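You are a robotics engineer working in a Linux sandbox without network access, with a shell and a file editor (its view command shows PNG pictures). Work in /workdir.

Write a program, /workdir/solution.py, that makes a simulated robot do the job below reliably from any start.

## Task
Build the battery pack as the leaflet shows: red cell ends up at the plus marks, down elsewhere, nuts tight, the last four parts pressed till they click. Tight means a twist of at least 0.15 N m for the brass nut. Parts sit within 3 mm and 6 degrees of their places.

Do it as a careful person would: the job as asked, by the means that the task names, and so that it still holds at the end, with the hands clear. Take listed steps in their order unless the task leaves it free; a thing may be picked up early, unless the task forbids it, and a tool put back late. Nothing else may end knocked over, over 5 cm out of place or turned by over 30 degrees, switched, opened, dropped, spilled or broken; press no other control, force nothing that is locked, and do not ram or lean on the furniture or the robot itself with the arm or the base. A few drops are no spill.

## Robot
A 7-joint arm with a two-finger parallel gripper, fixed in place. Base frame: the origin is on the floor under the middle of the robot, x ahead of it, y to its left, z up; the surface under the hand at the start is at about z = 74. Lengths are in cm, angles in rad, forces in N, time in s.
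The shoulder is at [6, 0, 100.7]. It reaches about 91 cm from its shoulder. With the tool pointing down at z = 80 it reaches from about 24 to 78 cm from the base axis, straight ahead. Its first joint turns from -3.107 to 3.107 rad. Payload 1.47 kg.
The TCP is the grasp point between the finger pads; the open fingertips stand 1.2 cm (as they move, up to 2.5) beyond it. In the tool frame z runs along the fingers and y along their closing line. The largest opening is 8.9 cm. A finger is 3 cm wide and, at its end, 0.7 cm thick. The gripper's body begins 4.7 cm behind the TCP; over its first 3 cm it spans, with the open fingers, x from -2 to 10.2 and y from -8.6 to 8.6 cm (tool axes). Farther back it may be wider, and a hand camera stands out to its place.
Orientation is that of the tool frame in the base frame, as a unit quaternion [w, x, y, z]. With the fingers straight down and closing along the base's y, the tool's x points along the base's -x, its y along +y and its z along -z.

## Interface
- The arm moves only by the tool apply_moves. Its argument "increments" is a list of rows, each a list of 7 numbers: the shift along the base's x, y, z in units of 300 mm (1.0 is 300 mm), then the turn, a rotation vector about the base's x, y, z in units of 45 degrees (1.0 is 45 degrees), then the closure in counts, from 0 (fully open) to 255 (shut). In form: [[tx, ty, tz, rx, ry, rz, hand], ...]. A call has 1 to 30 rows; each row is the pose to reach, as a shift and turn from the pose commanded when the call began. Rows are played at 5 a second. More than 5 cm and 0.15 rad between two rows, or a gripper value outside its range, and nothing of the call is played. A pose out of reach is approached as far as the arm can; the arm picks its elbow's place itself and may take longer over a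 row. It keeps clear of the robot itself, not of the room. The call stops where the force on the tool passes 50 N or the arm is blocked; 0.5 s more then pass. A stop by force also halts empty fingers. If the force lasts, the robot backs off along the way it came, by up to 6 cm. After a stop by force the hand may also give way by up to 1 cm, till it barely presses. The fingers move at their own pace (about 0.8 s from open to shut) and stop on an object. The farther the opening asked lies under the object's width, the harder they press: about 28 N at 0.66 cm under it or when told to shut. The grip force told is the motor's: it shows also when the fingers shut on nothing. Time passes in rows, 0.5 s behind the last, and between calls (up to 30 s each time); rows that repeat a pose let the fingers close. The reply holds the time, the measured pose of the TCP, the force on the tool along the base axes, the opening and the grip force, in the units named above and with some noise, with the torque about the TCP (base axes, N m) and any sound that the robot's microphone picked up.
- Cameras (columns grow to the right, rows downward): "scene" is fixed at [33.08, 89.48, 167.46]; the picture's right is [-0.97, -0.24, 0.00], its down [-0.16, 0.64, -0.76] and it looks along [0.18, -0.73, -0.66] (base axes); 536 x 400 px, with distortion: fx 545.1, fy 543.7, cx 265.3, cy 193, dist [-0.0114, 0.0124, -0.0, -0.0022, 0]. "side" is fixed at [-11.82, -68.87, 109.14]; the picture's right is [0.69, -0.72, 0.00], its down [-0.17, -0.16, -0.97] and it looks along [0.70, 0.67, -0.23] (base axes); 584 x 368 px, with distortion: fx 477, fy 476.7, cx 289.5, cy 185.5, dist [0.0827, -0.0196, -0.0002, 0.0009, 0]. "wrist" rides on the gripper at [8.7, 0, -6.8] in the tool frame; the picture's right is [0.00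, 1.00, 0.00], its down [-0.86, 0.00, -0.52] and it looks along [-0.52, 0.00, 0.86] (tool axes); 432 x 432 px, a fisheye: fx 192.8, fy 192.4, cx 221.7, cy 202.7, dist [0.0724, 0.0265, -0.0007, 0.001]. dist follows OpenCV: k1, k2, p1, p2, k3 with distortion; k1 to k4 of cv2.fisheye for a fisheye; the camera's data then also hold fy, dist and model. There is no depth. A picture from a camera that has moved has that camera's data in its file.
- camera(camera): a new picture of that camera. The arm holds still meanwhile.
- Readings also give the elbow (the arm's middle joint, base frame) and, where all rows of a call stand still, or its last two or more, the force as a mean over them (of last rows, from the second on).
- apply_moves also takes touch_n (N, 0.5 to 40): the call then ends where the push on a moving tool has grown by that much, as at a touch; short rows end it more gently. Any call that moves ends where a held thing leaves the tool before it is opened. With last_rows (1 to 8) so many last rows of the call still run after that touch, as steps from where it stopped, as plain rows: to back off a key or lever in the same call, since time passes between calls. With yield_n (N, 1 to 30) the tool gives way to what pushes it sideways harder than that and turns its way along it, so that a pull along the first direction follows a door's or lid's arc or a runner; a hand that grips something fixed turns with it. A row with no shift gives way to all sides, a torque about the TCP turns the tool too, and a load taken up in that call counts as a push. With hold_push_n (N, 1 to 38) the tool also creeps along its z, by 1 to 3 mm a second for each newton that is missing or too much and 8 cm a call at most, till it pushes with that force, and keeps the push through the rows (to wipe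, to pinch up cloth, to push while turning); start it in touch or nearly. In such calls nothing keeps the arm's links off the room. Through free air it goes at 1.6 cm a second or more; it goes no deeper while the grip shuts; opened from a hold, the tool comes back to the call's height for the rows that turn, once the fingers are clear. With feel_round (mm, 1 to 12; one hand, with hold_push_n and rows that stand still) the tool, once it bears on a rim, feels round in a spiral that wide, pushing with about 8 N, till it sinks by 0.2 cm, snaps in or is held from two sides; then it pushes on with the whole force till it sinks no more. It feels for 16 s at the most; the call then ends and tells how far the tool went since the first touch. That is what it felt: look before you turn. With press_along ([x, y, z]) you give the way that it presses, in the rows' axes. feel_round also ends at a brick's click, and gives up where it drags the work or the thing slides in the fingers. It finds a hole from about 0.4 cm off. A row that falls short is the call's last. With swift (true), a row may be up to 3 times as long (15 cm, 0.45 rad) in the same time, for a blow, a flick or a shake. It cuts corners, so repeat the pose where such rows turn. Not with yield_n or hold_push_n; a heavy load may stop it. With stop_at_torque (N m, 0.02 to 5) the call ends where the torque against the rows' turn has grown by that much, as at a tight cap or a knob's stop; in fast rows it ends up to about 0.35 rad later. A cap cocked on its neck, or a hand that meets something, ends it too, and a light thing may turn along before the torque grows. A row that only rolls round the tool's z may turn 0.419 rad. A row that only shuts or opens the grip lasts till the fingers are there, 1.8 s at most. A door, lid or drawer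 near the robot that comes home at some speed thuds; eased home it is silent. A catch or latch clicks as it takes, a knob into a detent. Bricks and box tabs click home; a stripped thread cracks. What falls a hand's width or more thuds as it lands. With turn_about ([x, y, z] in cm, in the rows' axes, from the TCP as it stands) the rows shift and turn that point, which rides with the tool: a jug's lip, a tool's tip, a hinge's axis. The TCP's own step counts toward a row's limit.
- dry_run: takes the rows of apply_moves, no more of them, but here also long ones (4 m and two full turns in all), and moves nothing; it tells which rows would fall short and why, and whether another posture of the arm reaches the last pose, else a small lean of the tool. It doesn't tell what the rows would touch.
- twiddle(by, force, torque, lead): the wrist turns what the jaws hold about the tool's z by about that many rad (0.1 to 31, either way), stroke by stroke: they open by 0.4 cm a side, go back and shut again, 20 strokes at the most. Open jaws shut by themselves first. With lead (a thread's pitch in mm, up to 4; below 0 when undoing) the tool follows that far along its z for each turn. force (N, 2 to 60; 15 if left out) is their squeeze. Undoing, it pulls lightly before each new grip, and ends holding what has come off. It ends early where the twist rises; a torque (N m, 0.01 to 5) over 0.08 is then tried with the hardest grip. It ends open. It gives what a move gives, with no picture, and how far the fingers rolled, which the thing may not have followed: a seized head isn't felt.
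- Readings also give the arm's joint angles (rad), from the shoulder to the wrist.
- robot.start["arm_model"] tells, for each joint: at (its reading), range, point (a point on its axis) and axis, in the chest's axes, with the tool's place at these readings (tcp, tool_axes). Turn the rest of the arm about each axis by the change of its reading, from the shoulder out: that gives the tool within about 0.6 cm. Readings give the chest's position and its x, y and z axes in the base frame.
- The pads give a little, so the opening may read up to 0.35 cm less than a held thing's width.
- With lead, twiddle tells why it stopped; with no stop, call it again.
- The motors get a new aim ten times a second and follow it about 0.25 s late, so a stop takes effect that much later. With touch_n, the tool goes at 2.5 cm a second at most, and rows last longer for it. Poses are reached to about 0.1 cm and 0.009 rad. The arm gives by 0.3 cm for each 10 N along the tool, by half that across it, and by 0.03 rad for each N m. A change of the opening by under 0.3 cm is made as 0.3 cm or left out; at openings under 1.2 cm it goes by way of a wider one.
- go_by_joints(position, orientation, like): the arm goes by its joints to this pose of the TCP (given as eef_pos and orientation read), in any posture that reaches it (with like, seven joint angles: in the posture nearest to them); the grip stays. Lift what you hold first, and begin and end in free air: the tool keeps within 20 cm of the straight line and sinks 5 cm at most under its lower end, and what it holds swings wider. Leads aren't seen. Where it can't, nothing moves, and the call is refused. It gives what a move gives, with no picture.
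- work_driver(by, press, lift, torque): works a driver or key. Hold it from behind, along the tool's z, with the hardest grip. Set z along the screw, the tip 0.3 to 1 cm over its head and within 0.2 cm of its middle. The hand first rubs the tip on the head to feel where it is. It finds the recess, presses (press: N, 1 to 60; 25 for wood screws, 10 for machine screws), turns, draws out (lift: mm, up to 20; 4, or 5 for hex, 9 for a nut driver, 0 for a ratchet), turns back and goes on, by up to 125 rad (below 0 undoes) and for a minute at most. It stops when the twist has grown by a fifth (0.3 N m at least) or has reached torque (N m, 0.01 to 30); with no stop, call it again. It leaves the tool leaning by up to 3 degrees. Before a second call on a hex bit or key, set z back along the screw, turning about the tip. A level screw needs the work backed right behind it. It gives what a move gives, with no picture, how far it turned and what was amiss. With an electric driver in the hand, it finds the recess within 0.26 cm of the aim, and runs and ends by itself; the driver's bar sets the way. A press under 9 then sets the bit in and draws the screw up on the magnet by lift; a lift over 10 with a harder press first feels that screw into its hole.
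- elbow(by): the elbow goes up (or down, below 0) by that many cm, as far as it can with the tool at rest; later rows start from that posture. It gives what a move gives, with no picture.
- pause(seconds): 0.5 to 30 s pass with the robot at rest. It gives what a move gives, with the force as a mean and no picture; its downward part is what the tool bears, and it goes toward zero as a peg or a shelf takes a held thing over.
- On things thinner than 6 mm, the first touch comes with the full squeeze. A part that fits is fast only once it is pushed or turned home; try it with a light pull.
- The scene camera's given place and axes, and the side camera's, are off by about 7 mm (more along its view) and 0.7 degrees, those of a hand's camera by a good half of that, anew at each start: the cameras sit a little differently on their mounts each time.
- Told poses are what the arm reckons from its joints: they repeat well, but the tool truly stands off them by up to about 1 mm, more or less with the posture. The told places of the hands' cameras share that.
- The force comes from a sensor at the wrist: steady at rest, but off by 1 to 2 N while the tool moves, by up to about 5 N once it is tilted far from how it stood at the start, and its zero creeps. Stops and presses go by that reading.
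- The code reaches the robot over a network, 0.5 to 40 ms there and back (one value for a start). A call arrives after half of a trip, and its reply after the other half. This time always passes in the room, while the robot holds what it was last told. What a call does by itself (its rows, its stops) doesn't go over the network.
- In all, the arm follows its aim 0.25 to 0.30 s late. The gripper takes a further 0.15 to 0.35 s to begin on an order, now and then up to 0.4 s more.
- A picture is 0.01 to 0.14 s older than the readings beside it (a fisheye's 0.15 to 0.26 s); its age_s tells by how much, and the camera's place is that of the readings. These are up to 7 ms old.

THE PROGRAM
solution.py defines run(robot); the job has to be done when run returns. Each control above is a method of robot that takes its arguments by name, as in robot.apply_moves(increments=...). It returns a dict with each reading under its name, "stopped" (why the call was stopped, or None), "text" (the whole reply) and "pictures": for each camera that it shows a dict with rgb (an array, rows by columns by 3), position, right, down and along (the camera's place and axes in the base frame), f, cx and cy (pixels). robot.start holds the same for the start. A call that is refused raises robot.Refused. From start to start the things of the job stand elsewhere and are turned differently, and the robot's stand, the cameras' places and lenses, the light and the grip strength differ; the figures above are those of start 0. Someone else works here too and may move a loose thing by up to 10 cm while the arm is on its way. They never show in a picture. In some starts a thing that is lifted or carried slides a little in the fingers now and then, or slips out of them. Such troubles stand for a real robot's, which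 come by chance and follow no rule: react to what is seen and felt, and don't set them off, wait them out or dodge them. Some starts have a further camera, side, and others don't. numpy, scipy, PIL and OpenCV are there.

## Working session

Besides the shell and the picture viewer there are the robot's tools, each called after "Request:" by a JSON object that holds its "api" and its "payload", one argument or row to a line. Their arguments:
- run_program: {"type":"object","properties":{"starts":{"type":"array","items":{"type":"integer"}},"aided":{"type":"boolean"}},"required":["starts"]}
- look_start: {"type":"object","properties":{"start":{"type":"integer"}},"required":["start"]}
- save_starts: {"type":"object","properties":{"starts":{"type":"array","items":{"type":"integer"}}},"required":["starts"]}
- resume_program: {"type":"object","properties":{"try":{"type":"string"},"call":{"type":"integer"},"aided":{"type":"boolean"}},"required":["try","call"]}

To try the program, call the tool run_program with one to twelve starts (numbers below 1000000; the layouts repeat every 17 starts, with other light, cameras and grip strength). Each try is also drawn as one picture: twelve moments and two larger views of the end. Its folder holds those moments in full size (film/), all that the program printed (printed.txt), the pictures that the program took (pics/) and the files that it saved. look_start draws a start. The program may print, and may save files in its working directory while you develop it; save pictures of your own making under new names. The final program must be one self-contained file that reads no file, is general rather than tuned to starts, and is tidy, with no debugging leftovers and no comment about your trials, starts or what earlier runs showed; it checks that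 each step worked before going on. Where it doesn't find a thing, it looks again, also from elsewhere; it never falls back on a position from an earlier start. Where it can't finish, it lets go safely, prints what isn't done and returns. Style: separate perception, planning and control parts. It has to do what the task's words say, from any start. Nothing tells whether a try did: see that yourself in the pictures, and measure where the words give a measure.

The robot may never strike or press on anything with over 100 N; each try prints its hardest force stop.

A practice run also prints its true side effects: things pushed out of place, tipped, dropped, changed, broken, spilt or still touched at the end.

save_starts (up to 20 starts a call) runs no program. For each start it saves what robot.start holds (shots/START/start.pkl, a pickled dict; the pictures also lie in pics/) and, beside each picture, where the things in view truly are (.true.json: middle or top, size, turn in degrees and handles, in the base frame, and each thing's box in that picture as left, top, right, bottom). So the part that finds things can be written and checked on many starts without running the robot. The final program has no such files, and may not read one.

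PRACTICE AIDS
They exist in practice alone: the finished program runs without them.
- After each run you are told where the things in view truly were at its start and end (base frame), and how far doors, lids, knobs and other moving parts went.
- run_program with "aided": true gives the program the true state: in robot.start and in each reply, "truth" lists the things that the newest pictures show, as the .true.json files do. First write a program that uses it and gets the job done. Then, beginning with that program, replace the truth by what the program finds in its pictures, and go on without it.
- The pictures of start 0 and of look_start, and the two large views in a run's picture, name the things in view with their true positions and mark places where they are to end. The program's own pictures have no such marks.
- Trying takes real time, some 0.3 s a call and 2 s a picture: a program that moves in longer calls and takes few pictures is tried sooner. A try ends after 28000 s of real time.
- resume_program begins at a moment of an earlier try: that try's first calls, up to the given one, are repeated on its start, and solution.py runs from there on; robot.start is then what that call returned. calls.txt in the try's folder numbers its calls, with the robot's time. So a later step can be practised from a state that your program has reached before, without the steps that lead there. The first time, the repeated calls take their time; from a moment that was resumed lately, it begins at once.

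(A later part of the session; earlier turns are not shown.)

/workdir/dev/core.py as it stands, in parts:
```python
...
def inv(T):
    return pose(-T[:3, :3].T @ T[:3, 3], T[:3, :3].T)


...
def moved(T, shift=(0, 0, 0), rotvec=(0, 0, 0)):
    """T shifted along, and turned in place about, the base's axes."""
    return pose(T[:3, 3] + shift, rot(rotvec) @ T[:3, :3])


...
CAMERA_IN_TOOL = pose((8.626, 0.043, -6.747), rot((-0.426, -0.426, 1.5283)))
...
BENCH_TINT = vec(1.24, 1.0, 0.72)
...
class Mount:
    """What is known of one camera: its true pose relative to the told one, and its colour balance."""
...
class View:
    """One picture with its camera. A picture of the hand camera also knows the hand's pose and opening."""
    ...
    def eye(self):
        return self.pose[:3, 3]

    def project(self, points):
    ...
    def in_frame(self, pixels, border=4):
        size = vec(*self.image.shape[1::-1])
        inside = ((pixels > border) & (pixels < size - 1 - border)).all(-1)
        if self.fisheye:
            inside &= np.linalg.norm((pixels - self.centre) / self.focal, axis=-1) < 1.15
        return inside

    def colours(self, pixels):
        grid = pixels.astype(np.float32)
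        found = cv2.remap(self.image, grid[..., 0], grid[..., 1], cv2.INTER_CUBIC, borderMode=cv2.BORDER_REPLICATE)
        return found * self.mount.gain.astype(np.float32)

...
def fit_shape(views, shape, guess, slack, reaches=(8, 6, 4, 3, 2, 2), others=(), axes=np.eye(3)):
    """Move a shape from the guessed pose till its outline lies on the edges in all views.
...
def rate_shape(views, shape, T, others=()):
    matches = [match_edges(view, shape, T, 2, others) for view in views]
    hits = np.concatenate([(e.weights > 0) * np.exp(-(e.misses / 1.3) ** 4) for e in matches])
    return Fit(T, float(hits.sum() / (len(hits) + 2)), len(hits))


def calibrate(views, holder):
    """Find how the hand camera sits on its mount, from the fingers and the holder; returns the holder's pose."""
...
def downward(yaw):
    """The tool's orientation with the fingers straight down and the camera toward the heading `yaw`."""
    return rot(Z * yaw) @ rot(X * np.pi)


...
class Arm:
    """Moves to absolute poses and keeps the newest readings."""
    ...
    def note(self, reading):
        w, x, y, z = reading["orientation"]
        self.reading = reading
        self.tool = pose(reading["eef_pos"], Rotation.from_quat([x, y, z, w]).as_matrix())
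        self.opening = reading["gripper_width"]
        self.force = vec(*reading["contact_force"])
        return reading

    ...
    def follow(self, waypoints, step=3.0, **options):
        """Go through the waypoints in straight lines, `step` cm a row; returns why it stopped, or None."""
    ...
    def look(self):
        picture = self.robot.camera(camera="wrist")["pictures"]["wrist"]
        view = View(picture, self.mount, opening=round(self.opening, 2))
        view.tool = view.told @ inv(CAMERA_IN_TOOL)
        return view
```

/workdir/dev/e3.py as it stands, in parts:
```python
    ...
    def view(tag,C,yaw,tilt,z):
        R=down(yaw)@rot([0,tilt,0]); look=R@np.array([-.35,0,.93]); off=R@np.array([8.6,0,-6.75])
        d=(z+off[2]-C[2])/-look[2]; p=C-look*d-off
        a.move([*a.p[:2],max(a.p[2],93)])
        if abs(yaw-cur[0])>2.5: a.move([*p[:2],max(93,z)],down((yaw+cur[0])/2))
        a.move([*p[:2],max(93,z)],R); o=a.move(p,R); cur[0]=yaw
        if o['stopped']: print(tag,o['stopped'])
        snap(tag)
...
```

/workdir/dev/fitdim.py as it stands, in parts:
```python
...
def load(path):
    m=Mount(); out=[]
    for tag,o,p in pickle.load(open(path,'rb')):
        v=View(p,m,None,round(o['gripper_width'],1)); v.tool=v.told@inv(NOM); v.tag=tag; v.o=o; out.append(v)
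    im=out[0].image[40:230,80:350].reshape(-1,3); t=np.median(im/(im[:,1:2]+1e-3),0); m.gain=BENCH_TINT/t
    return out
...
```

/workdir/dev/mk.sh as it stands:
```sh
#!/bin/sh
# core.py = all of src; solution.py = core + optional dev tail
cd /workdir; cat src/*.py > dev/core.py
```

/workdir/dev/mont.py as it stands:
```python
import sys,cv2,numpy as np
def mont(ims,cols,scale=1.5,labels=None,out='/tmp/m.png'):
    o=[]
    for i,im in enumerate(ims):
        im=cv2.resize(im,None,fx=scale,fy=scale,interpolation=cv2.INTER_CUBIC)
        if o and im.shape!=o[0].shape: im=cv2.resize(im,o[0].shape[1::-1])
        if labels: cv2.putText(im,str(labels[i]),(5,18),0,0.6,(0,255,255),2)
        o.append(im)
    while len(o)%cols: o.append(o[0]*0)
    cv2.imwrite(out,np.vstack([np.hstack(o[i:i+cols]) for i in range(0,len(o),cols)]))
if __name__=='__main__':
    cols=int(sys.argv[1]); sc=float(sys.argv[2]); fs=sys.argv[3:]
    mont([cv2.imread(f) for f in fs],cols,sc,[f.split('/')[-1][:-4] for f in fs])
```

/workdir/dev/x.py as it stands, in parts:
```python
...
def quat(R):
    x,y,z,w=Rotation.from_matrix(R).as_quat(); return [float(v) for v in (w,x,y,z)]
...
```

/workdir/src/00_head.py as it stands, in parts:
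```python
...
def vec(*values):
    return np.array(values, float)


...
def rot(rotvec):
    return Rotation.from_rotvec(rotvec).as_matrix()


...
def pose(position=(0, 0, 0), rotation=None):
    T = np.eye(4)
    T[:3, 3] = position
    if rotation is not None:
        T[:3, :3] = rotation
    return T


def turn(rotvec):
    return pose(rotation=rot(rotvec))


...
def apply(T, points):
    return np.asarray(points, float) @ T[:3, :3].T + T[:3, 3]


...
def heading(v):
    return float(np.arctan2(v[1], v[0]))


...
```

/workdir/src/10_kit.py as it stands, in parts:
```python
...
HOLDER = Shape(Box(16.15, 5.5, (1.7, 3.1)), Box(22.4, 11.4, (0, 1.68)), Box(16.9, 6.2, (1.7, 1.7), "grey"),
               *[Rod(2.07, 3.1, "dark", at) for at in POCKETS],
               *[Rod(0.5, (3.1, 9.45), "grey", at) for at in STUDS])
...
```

```bash
cd /workdir; head -30 runs/005_start16/printed.txt | cut -c1-260; tail -8 runs/005_start16/calls.txt; python3 -c "
import json,glob
print(open(sorted(glob.glob('runs/005_start16/pics/*wrist.json'))[-1]).read())"
```

```text
holder [62.627 -6.958 73.955] -89.7592656435091 mount [0.34285, -0.10218, 0.20387, 0.00563, 0.00264, -0.00114]
would fall short: row 3, 4 (row 3: joint 7 at its end (1 is at the shoulder); short by 0.0 cm and 0.908 rad; another posture of the arm reaches the last pose) 0.8574004173278809
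  err [ 0.02   0.03  -0.03  -0.002  0.002 -0.002]
  err [-0.04  -0.04   0.01  -0.002  0.002  0.006]
  err [ 0.02   0.04   0.01  -0.002 -0.    -0.002]
  err [ 0.01   0.03   0.01  -0.002  0.002 -0.002]
table touch t 31.5 p [52.03, -5.97, 76.54] F [0.3, -0.1, 0.3] w 1.83 g 0.1 stopped in row 17: the force on the tool changed by as much as was asked; the commanded pose now lies on the row's line, as far along as the tool got {'stopped in row 17': "the force on
rest t 32.5 p [52.03, -5.98, 76.54] F [0.2, -0.2, 0.2] w 1.83 g 0.0  {'mean force': [0.17, -0.1, 0.18]}
+3mm t 33.6 p [52.04, -5.99, 76.53] F [-3.3, 0.2, 7.3] w 1.88 g 0.1  
0 fit [36.284  3.802 77.198] [36.2, 3.8, 77.2] 0.89
 grip t 46.0 p [36.3, 3.8, 81.76] F [0.2, 0.2, 0.2] w 1.83 g 28.5  {'mean force': [0.13, 0.24, 0.01]}
 inhand [0.043 0.005 4.561] [0.106 0.006 4.605] [-0.015 -0.    -1.   ] 0.81 true [0.117 0.003 4.55 ]
 in t 55.1 p [63.93, -2.29, 85.04] F [-0.6, -0.1, 0.1] w 1.83 g 27.8 stopped in row 6: the force on the tool changed by as much as was asked; the commanded pose now lies on the row's line, as far along as the tool got {'stopped in row 6': "the force on the too
 open t 56.3 p [63.91, -2.29, 85.11] F [1.0, -1.6, 1.2] w 2.55 g 0.1  {'mean force': [0.47, -0.98, 0.62]}
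 now [ 0.048 -0.008  4.645]
1 fit [61.852 12.263 77.8  ] [61.7, 12.3, 77.8] 0.67
 grip t 67.7 p [61.84, 12.26, 82.42] F [-0.2, -0.1, -0.1] w 1.83 g 27.8  {'mean force': [-0.18, -0.07, -0.07]}
 inhand [-0.009  0.027  4.62 ] [0.05  0.044 4.677] [0.009 0.011 1.   ] 0.78 true [0.111 0.124 4.519]
 in t 76.6 p [63.93, -4.69, 84.33] F [0.5, -0.6, -0.8] w 1.83 g 27.6  
 open t 77.7 p [63.91, -4.69, 84.3] F [0.0, 0.1, 0.2] w 2.61 g 0.1  {'mean force': [0.06, -0.14, -0.13]}
 now [-0.002 -0.018  4.545]
2 fit [65.822  8.676 77.204] [65.6, 8.7, 77.2] 0.87
 grip t 89.1 p [65.8, 8.69, 81.75] F [0.1, -0.2, -0.2] w 1.8 g 28.4  {'mean force': [0.1, -0.09, -0.17]}
 inhand [-0.002 -0.037  4.546] [ 0.12  -0.007  4.629] [-0.004 -0.    -1.   ] 0.81 true [0.124 0.029 4.499]
 in t 98.2 p [63.91, -6.92, 84.3] F [0.2, 0.2, 0.8] w 1.8 g 28.4  
 open t 99.7 p [63.89, -6.89, 84.3] F [-0.7, 0.1, 2.4] w 2.61 g 0.7  {'mean force': [-0.5, -0.06, 2.27]}
 now [-0.053 -0.127  4.545]
3 fit [61.715 16.677 77.797] [61.7, 16.7, 77.8] 0.65
 grip t 111.9 p [61.71, 16.67, 82.4] F [0.1, 0.1, -0.4] w 1.83 g 27.6  {'mean force': [0.09, 0.21, -0.4]}
 inhand [-0.011  0.023  4.603] [-0.032  0.029  4.636] [0.002 0.008 1.   ] 0.82 true [0.017 0.073 4.525]
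159 176.1 s apply_moves
160 176.9 s apply_moves
161 177.7 s apply_moves
162 178.4 s apply_moves
163 179.8 s apply_moves
164 180.9 s apply_moves
165 180.9 s camera
166 181.0 s camera
{"position": [66.87, 13.49, 97.08], "right": [-0.3785, 0.9256, -0.0038], "down": [0.7917, 0.3258, 0.5169], "along": [0.4797, 0.1927, -0.8561], "f": 192.8, "cx": 221.7, "cy": 202.7, "fy": 192.4, "dist": [0.0724, 0.0265, -0.0007, 0.001], "model": "fisheye", "age_s": 0.193}
```

```bash
cd /workdir
cat > src/30_find.py <<'EOF'


# ======================================================================================================
# Perception: finding things on the bench
# ======================================================================================================

NOMINAL_BENCH = 74.0


def tints(rgb):
    """Red over green, green over blue and brightness, all as logarithms."""
    r, g, b = np.moveaxis(np.log(np.maximum(rgb, 0) + 6), -1, 0)
    return r - g, g - b, (r + g + b) / 3


def balance_colours(view):
    """Set the camera's gains so that the bench, which fills most of the picture's middle, has its usual tint."""
    rows, columns = view.image.shape[:2]
    middle = view.image[rows // 5:rows * 3 // 5, columns // 4:columns * 3 // 4].reshape(-1, 3) + 1
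    warmth = middle[:, 0] / middle[:, 2]
    bench = middle[np.abs(warmth / np.percentile(warmth, 60) - 1) < 0.1]
    view.mount.gain = BENCH_TINT / np.median(bench / bench[:, 1:2], axis=0)


class Raster:
    """A level grid of points over a rectangle in the xy plane of a frame."""

    def __init__(self, frame, x, y, step):
        self.frame, self.corner, self.step = frame, vec(x[0], y[0]), step
        columns, rows = np.meshgrid(np.arange(*x, step), np.arange(*y, step))
        self.points = apply(frame, np.stack([columns, rows, 0 * rows], -1))

    def place(self, cell, yaw=0.0, height=0.0):
        """The pose at a (column, row) of the grid."""
        return self.frame @ pose((*(self.corner + self.step * vec(*cell)), height), rot(Z * yaw))

    def picture(self, view, height):
        """The view's colours at the grid's points, lifted by `height`, and where they are in the frame."""
        pixels = view.project(self.points + Z * height)
        return view.colours(pixels), view.in_frame(pixels)


def spot_holder(view):
    """The pose of the best dark rectangle in a wooden frame, or None if the view shows no such thing."""
    raster = Raster(pose(Z * NOMINAL_BENCH), (-95, 95), (-95, 95), 0.4)
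    rgb, valid = raster.picture(view, 2.7)
    red, yellow, light = tints(rgb)
    wood = valid & (red > 0.12) & (red < 0.6) & (yellow > 0.2)
    if not wood.any():
        return None
    dark = valid & (red + yellow < 0.35) & (light < np.median(light[wood]) - 0.25)
    across, down = np.meshgrid(*[np.arange(-28, 29) * raster.step] * 2)
    best, found = 0.5, None
    for yaw in np.arange(0, np.pi, np.pi / 60):
        x = np.abs(across * np.cos(yaw) + down * np.sin(yaw))
        y = np.abs(down * np.cos(yaw) - across * np.sin(yaw))
        beyond = np.maximum(x - 8.3, y - 2.95)
        inner, ring = beyond < 0, (beyond > 0.3) & (beyond < 1.8)
        score = cv2.filter2D(np.float32(dark), -1, inner / inner.sum()) * \
            cv2.filter2D(np.float32(wood), -1, ring / ring.sum())
        _, peak, _, cell = cv2.minMaxLoc(score)
        if peak > best:
            best, found = peak, raster.place(cell, yaw)
    if found is not None and found[:2, 1] @ found[:2, 3] < 0:
        found = found @ turn(Z * np.pi)
    spot_holder.best=best
    return found
EOF
dev/mk.sh; cd dev; cat > f6.py <<'EOF'
from fitdim import *
for s in range(17):
    d=pickle.load(open(f'../shots/{s}/start.pkl','rb'))['pictures']; o=''
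    for c in d:
        v=View(d[c],Mount()); balance_colours(v); H=spot_holder(v)
        o+=' | %.2f '%spot_holder.best+('-' if H is None else '%.1f %.1f %.0f'%(*H[:2,3],np.degrees(heading(H[:3,0]))))
    print(s,o)
EOF
time python3 f6.py
```

```text
0  | 0.82 63.8 -6.2 -87 | 0.81 62.2 -7.4 -90 | 0.50 -
1  | 0.88 13.0 -53.0 180 | 0.58 13.8 -52.2 177 | 0.50 -
2  | 0.84 57.0 -3.0 -93 | 0.68 58.6 -3.4 -87 | 0.61 7.0 -15.4 180
3  | 0.82 63.0 -9.8 -90 | 0.80 62.2 -7.4 -90 | 0.50 -
4  | 0.78 55.8 13.0 -90 | 0.87 58.6 12.2 -90 | 0.74 58.6 14.2 -90
5  | 0.88 57.0 -3.0 -90 | 0.83 56.6 -1.8 -90 | 0.50 -
6  | 0.87 57.4 -7.8 -90 | 0.88 57.0 -6.6 -90 | 0.50 -
7  | 0.77 57.0 12.6 -90 | 0.64 43.4 24.6 -36 | 0.68 24.2 -0.2 -87
8  | 0.77 58.2 12.6 -90 | 0.71 57.0 13.4 -90 | 0.50 11.8 35.0 -90
9  | 0.83 61.0 -6.6 -90 | 0.81 61.8 -7.0 -90 | 0.81 62.6 -5.4 -90
10  | 0.90 57.0 6.6 -90 | 0.54 52.6 50.6 36 | 0.50 -
11  | 0.89 56.6 -5.8 -90 | 0.87 57.4 -7.0 -87 | 0.63 57.4 -5.8 -90
12  | 0.86 55.0 -1.4 -90 | 0.83 57.4 -2.2 -90 | 0.66 -8.6 -17.4 93
13  | 0.77 56.2 12.2 -87 | 0.85 57.8 13.0 -90 | 0.58 57.0 15.4 -90
14  | 0.86 57.4 7.4 -90 | 0.74 57.0 8.6 -90 | 0.50 -
15  | 0.81 62.2 8.2 -90 | 0.87 62.6 7.8 -90 | 0.50 -
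16  | 0.86 63.8 -8.2 -90 | 0.87 63.0 -7.4 -90 | 0.50 -
real	0m44.547s
user	0m43.931s
sys	0m0.406s
```

```bash
cd /workdir; python3 - <<'EOF'
import re
p='src/30_find.py'; s=open(p).read()
s=s.replace('''def spot_holder(view):''','''def spot_holder(view, near=(0, 0), within=95):''').replace('''Raster(pose(Z * NOMINAL_BENCH), (-95, 95), (-95, 95), 0.4)''','''Raster(pose((*near, NOMINAL_BENCH)), (-within, within), (-within, within), 0.4)''').replace("    spot_holder.best=best\n","")
open(p,'w').write(s)
EOF
cat > dev/e5.py <<'EOF'
SHOULDER=vec(6,0,100.7)
def comp(p,lean,spin): return pose(p,rot(lean)@downward(heading(p-SHOULDER)+spin))
def run(robot):
    a=Arm(robot); log=[]
    def snap(tag):
        p=robot.camera(camera='wrist')['pictures']['wrist']; log.append((tag,{k:v for k,v in a.reading.items() if k!='pictures'},p))
        v=View(p,a.mount,opening=round(a.opening,2)); v.tool=v.told@inv(CAMERA_IN_TOOL); return v
    v=View(robot.start['pictures']['scene'],Mount()); balance_colours(v); H=spot_holder(v)
    a.follow([moved(a.tool,Z*(112-a.tool[2,3]))]); b=heading(H[:3,3]-SHOULDER); out=vec(np.cos(b),np.sin(b),0); side=np.cross(Z,out)
    T=comp(vec(6,0,110)+42*out,Z*0,0)
    a.note(robot.go_by_joints(position=T[:3,3].tolist(),orientation=quat(T[:3,:3]),like=[b,0,0,1.5,0,1.5,0]))
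    for r,angs in [(38,(-.75,-.25,.25,.75)),(60,(.54,.18,-.18,-.54))]:
        for an in angs:
            a.follow([comp(vec(6,0,104)+r*rot(Z*an)@out,Z*0,0)],4); snap('survey')
    for spin,tilt,z in [(0,0,98),(2.3,.3,91),(.8,.3,90),(-.8,0,90),(-2.3,.3,90)]:
        R=downward(b+spin)@rot(Y*tilt); look=R@vec(-.35,0,.93); off=R@vec(8.6,0,-6.75); C=H[:3,3]+Z*3
        a.follow([pose(C-look*(z+off[2]-C[2])/-look[2]-off,R)]); snap('cal')
    pickle.dump(log,open('log.pkl','wb'))
EOF
dev/mk.sh; cat dev/core.py dev/x.py dev/e5.py > solution.py
```

```text
(no output)
```

Request:
{"api": "run_program", "payload": {
  "starts": [0,1,4,5,12],
  "aided": true
}}

```text
start 0: the program ran to its end; ended at 36 s after 28 calls; force stops 0; side effects: none; picture: runs/006_start0/film.png
truly, at the start (base frame, cm): battery cell middle [45.0, 12.5, 77.2], turned 169.0 degrees; battery cell middle [61.7, 12.3, 77.8], turned 90.0 degrees; battery cell middle [72.6, 8.0, 77.2], turned 136.0 degrees; battery cell middle [61.7, 16.7, 77.8], turned 90.0 degrees; battery cell middle [70.5, 16.7, 77.8], turned 90.0 degrees; battery cell middle [80.8, 14.2, 77.2], turned -18.0 degrees; battery cell middle [74.9, 16.7, 77.8], turned 90.0 degrees; battery cell middle [57.3, 12.3, 77.8], turned 90.0 degrees; battery cell middle [70.5, 12.3, 77.8], turned 90.0 degrees; battery cell middle [55.6, 23.7, 77.2], turned -17.0 degrees; contact plate middle [48.2, -31.1, 74.8], turned 111.0 degrees; brass nut middle [82.6, 7.7, 74.7], turned -63.0 degrees; brass nut middle [80.5, -2.8, 74.7], turned 158.0 degrees; circuit board middle [86.9, -32.0, 75.9], turned 121.0 degrees; pack case middle [45.9, -4.3, 77.0], turned -174.0 degrees; blade fuse middle [49.8, 11.7, 74.4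], turned -70.0 degrees
truly, at the end (base frame, cm): battery cell middle [45.0, 12.5, 77.2], turned 169.0 degrees; battery cell middle [61.7, 12.3, 77.8], turned 90.0 degrees; battery cell middle [72.6, 8.0, 77.2], turned 136.0 degrees; battery cell middle [61.7, 16.7, 77.8], turned 90.0 degrees; battery cell middle [70.5, 16.7, 77.8], turned 90.0 degrees; battery cell middle [80.8, 14.2, 77.2], turned -18.0 degrees; battery cell middle [74.9, 16.7, 77.8], turned 90.0 degrees; battery cell middle [57.3, 12.3, 77.8], turned 90.0 degrees; battery cell middle [70.5, 12.3, 77.8], turned 90.0 degrees; battery cell middle [55.6, 23.7, 77.2], turned -17.0 degrees; contact plate middle [48.2, -31.1, 74.8], turned 111.0 degrees; brass nut middle [82.6, 7.7, 74.7], turned -63.0 degrees; brass nut middle [80.5, -2.8, 74.7], turned 158.0 degrees; circuit board middle [86.9, -32.0, 75.9], turned 121.0 degrees; pack case middle [45.9, -4.3, 77.0], turned -174.0 degrees; blade fuse middle [49.8, 11.7, 74.4], turned -70.0 degrees

start 1: the program ran to its end; ended at 39 s after 28 calls; force stops 0; side effects: none; picture: runs/006_start1/film.png
truly, at the start (base frame, cm): battery cell middle [38.4, -31.9, 77.2], turned -127.0 degrees; battery cell middle [32.3, -51.7, 77.8], turned 0.0 degrees; battery cell middle [32.3, -56.1, 77.8], turned 0.0 degrees; battery cell middle [36.7, -51.7, 77.8], turned 0.0 degrees; battery cell middle [48.6, -55.3, 77.2], turned -51.0 degrees; battery cell middle [31.7, -69.6, 77.2], turned -123.0 degrees; battery cell middle [36.7, -64.9, 77.8], turned 0.0 degrees; battery cell middle [25.3, -42.4, 77.2], turned 1.0 degrees; battery cell middle [32.3, -60.5, 77.8], turned 0.0 degrees; battery cell middle [45.1, -62.4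, 77.2], turned -141.0 degrees; contact plate middle [-13.9, -43.4, 74.8], turned 119.0 degrees; brass nut middle [24.3, -67.1, 74.7], turned -69.0 degrees; brass nut middle [25.6, -58.0, 74.7], turned -32.0 degrees; circuit board middle [-2.7, -69.5, 75.2], turned 169.0 degrees; pack case middle [7.2, -39.3, 77.0], turned 1.0 degrees; blade fuse middle [26.9, -36.3, 74.4], turned -61.0 degrees
truly, at the end (base frame, cm): battery cell middle [38.4, -31.9, 77.2], turned -127.0 degrees; battery cell middle [32.3, -51.7, 77.8], turned 0.0 degrees; battery cell middle [32.3, -56.1, 77.8], turned 0.0 degrees; battery cell middle [36.7, -51.7, 77.8], turned 0.0 degrees; battery cell middle [48.6, -55.3, 77.2], turned -51.0 degrees; battery cell middle [31.7, -69.6, 77.2], turned -123.0 degrees; battery cell middle [36.7, -64.9, 77.8], turned 0.0 degrees; battery cell middle [25.3, -42.4, 77.2], turned 1.0 degrees; battery cell middle [32.3, -60.5, 77.8], turned 0.0 degrees; battery cell middle [45.1, -62.4, 77.2], turned -141.0 degrees; contact plate middle [-13.9, -43.4, 74.8], turned 119.0 degrees; brass nut middle [24.3, -67.1, 74.7], turned -69.0 degrees; brass nut middle [25.6, -58.0, 74.7], turned -32.0 degrees; circuit board middle [-2.7, -69.5, 75.2], turned 169.0 degrees; pack case middle [7.2, -39.3, 77.0], turned 1.0 degrees; blade fuse middle [26.9, -36.3, 74.4], turned -61.0 degrees

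start 4: the program ran to its end; ended at 35 s after 28 calls; force stops 0; side effects: none; picture: runs/006_start4/film.png
truly, at the start (base frame, cm): battery cell middle [38.9, 35.4, 77.2], turned 83.0 degrees; battery cell middle [59.0, 30.2, 77.8], turned 90.0 degrees; battery cell middle [63.4, 30.2, 77.8], turned 90.0 degrees; battery cell middle [59.0, 34.6, 77.8], turned 90.0 degrees; battery cell middle [59.4, 43.5, 77.2], turned 53.0 degrees; battery cell middle [72.2, 30.2, 77.8], turned 90.0 degrees; battery cell middle [72.2, 34.6, 77.8], turned 90.0 degrees; battery cell middle [37.4, 19.5, 77.2], turned -90.0 degrees; battery cell middle [67.8, 30.2, 77.8], turned 90.0 degrees; battery cell middle [63.4, 34.6, 77.8], turned 90.0 degrees; contact plate middle [71.6, -0.7, 76.1], turned 172.0 degrees; brass nut middle [70.2, 24.4, 74.7], turned 137.0 degrees; brass nut middle [72.2, 18.7, 74.7], turned 96.0 degrees; circuit board middle [71.5, 17.0, 75.8], turned -1.0 degrees; pack case middle [50.9, -19.2, 77.0], turned 40.0 degrees; blade fuse middle [47.0, 18.9, 74.4], turned -117.0 degrees
truly, at the end (base frame, cm): battery cell middle [38.9, 35.4, 77.2], turned 83.0 degrees; battery cell middle [59.0, 30.2, 77.8], turned 90.0 degrees; battery cell middle [63.4, 30.2, 77.8], turned 90.0 degrees; battery cell middle [59.0, 34.6, 77.8], turned 90.0 degrees; battery cell middle [59.4, 43.5, 77.2], turned 53.0 degrees; battery cell middle [72.2, 30.2, 77.8], turned 90.0 degrees; battery cell middle [72.2, 34.6, 77.8], turned 90.0 degrees; battery cell middle [37.4, 19.5, 77.2], turned -90.0 degrees; battery cell middle [67.8, 30.2, 77.8], turned 90.0 degrees; battery cell middle [63.4, 34.6, 77.8], turned 90.0 degrees; contact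 plate middle [71.6, -0.7, 76.1], turned 172.0 degrees; brass nut middle [70.2, 24.4, 74.7], turned 137.0 degrees; brass nut middle [72.2, 18.7, 74.7], turned 96.0 degrees; circuit board middle [71.5, 17.0, 75.8], turned -1.0 degrees; pack case middle [50.9, -19.2, 77.0], turned 40.0 degrees; blade fuse middle [47.0, 18.9, 74.4], turned -117.0 degrees

start 5: the program ran to its end; ended at 42 s after 28 calls; force stops 0; side effects: none; picture: runs/006_start5/film.png
truly, at the start (base frame, cm): battery cell middle [44.1, 7.9, 77.2], turned -36.0 degrees; battery cell middle [56.7, 17.3, 77.8], turned 90.0 degrees; battery cell middle [62.5, 13.4, 77.2], turned -63.0 degrees; battery cell middle [56.7, 21.7, 77.8], turned 90.0 degrees; battery cell middle [66.0, 32.9, 77.2], turned 137.0 degrees; battery cell middle [74.0, 10.0, 77.2], turned -164.0 degrees; battery cell middle [69.9, 21.7, 77.8], turned 90.0 degrees; battery cell middle [48.9, 6.1, 77.2], turned 81.0 degrees; battery cell middle [65.5, 17.3, 77.8], turned 90.0 degrees; battery cell middle [61.1, 21.7, 77.8], turned 90.0 degrees; contact plate middle [47.4, -6.4, 75.3], turned -114.0 degrees; brass nut middle [68.3, 8.0, 74.7], turned 113.0 degrees; brass nut middle [68.6, -11.5, 74.7], turned 96.0 degrees; circuit board middle [80.7, -30.7, 75.0], turned 46.0 degrees; pack case middle [44.0, -22.3, 77.0], turned 9.0 degrees; blade fuse middle [74.7, -14.2, 74.4], turned 82.0 degrees
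truly, at the end (base frame, cm): battery cell middle [44.1, 7.9, 77.2], turned -36.0 degrees; battery cell middle [56.7, 17.3, 77.8], turned 90.0 degrees; battery cell middle [62.5, 13.4, 77.2], turned -63.0 degrees; battery cell middle [56.7, 21.7, 77.8], turned 90.0 degrees; battery cell middle [66.0, 32.9, 77.2], turned 137.0 degrees; battery cell middle [74.0, 10.0, 77.2], turned -164.0 degrees; battery cell middle [69.9, 21.7, 77.8], turned 90.0 degrees; battery cell middle [48.9, 6.1, 77.2], turned 81.0 degrees; battery cell middle [65.5, 17.3, 77.8], turned 90.0 degrees; battery cell middle [61.1, 21.7, 77.8], turned 90.0 degrees; contact plate middle [47.4, -6.4, 75.3], turned -114.0 degrees; brass nut middle [68.3, 8.0, 74.7], turned 113.0 degrees; brass nut middle [68.6, -11.5, 74.7], turned 96.0 degrees; circuit board middle [80.7, -30.7, 75.0], turned 46.0 degrees; pack case middle [44.0, -22.3, 77.0], turned 9.0 degrees; blade fuse middle [74.7, -14.2, 74.4], turned 82.0 degrees

start 12: the program ran to its end; ended at 38 s after 28 calls; force stops 0; side effects: none; picture: runs/006_start12/film.png
truly, at the start (base frame, cm): battery cell middle [30.1, 13.3, 77.2], turned 171.0 degrees; battery cell middle [56.7, 17.3, 77.8], turned 90.0 degrees; battery cell middle [61.9, 10.8, 77.2], turned 66.0 degrees; battery cell middle [56.7, 21.7, 77.8], turned 90.0 degrees; battery cell middle [61.4, 26.1, 77.2], turned 79.0 degrees; battery cell middle [73.5, 4.7, 77.2], turned -81.0 degrees; battery cell middle [69.9, 21.7, 77.8], turned 90.0 degrees; battery cell middle [46.0, 0.5, 77.2], turned -141.0 degrees; battery cell middle [65.5, 17.3, 77.8], turned 90.0 degrees; battery cell middle [61.1, 21.7, 77.8], turned 90.0 degrees; contact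 plate middle [64.0, -19.9, 76.3], turned -99.0 degrees; brass nut middle [70.0, 9.1, 74.7], turned 82.0 degrees; brass nut middle [66.6, 0.6, 74.7], turned 73.0 degrees; circuit board middle [71.7, -24.0, 76.2], turned 77.0 degrees; pack case middle [53.1, -28.6, 79.0], turned -93.0 degrees; blade fuse middle [64.9, 36.1, 74.4], turned -46.0 degrees
truly, at the end (base frame, cm): battery cell middle [30.1, 13.3, 77.2], turned 171.0 degrees; battery cell middle [56.7, 17.3, 77.8], turned 90.0 degrees; battery cell middle [61.9, 10.8, 77.2], turned 66.0 degrees; battery cell middle [56.7, 21.7, 77.8], turned 90.0 degrees; battery cell middle [61.4, 26.1, 77.2], turned 79.0 degrees; battery cell middle [73.5, 4.7, 77.2], turned -81.0 degrees; battery cell middle [69.9, 21.7, 77.8], turned 90.0 degrees; battery cell middle [46.0, 0.5, 77.2], turned -141.0 degrees; battery cell middle [65.5, 17.3, 77.8], turned 90.0 degrees; battery cell middle [61.1, 21.7, 77.8], turned 90.0 degrees; contact plate middle [64.0, -19.9, 76.3], turned -99.0 degrees; brass nut middle [70.0, 9.1, 74.7], turned 82.0 degrees; brass nut middle [66.6, 0.6, 74.7], turned 73.0 degrees; circuit board middle [71.7, -24.0, 76.2], turned 77.0 degrees; pack case middle [53.1, -28.6, 79.0], turned -93.0 degrees; blade fuse middle [64.9, 36.1, 74.4], turned -46.0 degrees
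```

```bash
cd /workdir
cat >> src/30_find.py <<'EOF'


def colour_masks(rgb):
    """Which pixels have the colour of which kind of part."""
    red, yellow, light = tints(rgb)
    return {"red": (red > 0.62) & (yellow < 0.6),
            "blue": (red < 0.02) & (yellow < 0.03) & (red + yellow < -0.13),
            "green": (red < -0.02) & (yellow > 0.12),
            "yellow": (yellow > 0.42 + 0.9 * red) & (red > 0.0) & (red < 0.55),
            "white": (np.abs(red - 0.02) < 0.1) & (np.abs(yellow - 0.07) < 0.14) & (light > 4.3)}
EOF
dev/mk.sh; cd dev; cat > sv.py <<'EOF'
from fitdim import *
import os,json,glob
def survey(s):
    V=load(f'../runs/006_start{s}/log.pkl'); balance_colours(V[8])
    for v in V: v.opening=round(v.o['gripper_width'],2)
    f=f'/tmp/cal{s}.pkl'
    if not os.path.exists(f):
        H=spot_holder(V[8],V[8].eye[:2],30); H=calibrate(V[8:],H); print(s,H[:3,3],rate_shape(V[8:],HOLDER,H).score,V[0].mount.gain); pickle.dump((H,V[0].mount.offset),open(f,'wb'))
    H,V[0].mount.offset=pickle.load(open(f,'rb'))
    T={}
    for f in glob.glob(f'../shots/{s}/pics/*.true.json'):
        for t in json.load(open(f))['things']: T[tuple(t['centre'])]=t
    return V,H,list(T.values())
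if __name__=='__main__':
    ims=[];im2=[]
    for s,i in [(0,7),(4,6),(12,7),(5,5)]:
        V,H,_=survey(s); v=V[i]; rgb=v.image*v.mount.gain; M=colour_masks(rgb); o=np.zeros(rgb.shape,np.uint8)
        for k,c in dict(red=(0,0,255),blue=(255,80,0),green=(0,200,0),yellow=(0,255,255),white=(255,255,255)).items(): o[M[k]]=c
        ims.append(np.clip(rgb,0,255).astype(np.uint8)[:250,50:390,::-1]); im2.append(o[:250,50:390])
    mont(ims+im2,4,1.45)
EOF
python3 sv.py
```

```text
0 [62.672 -7.002 74.009] 0.8017133273869336 [1.031 1.    0.974]
4 [57.321 13.091 74.163] 0.45817600699774064 [0.986 1.    1.042]
12 [57.577 -1.871 73.847] 0.8445269625874369 [0.98 1.   1.04]
5 [57.575 -1.942 73.869] 0.839306759609255 [1.015 1.    0.976]
```

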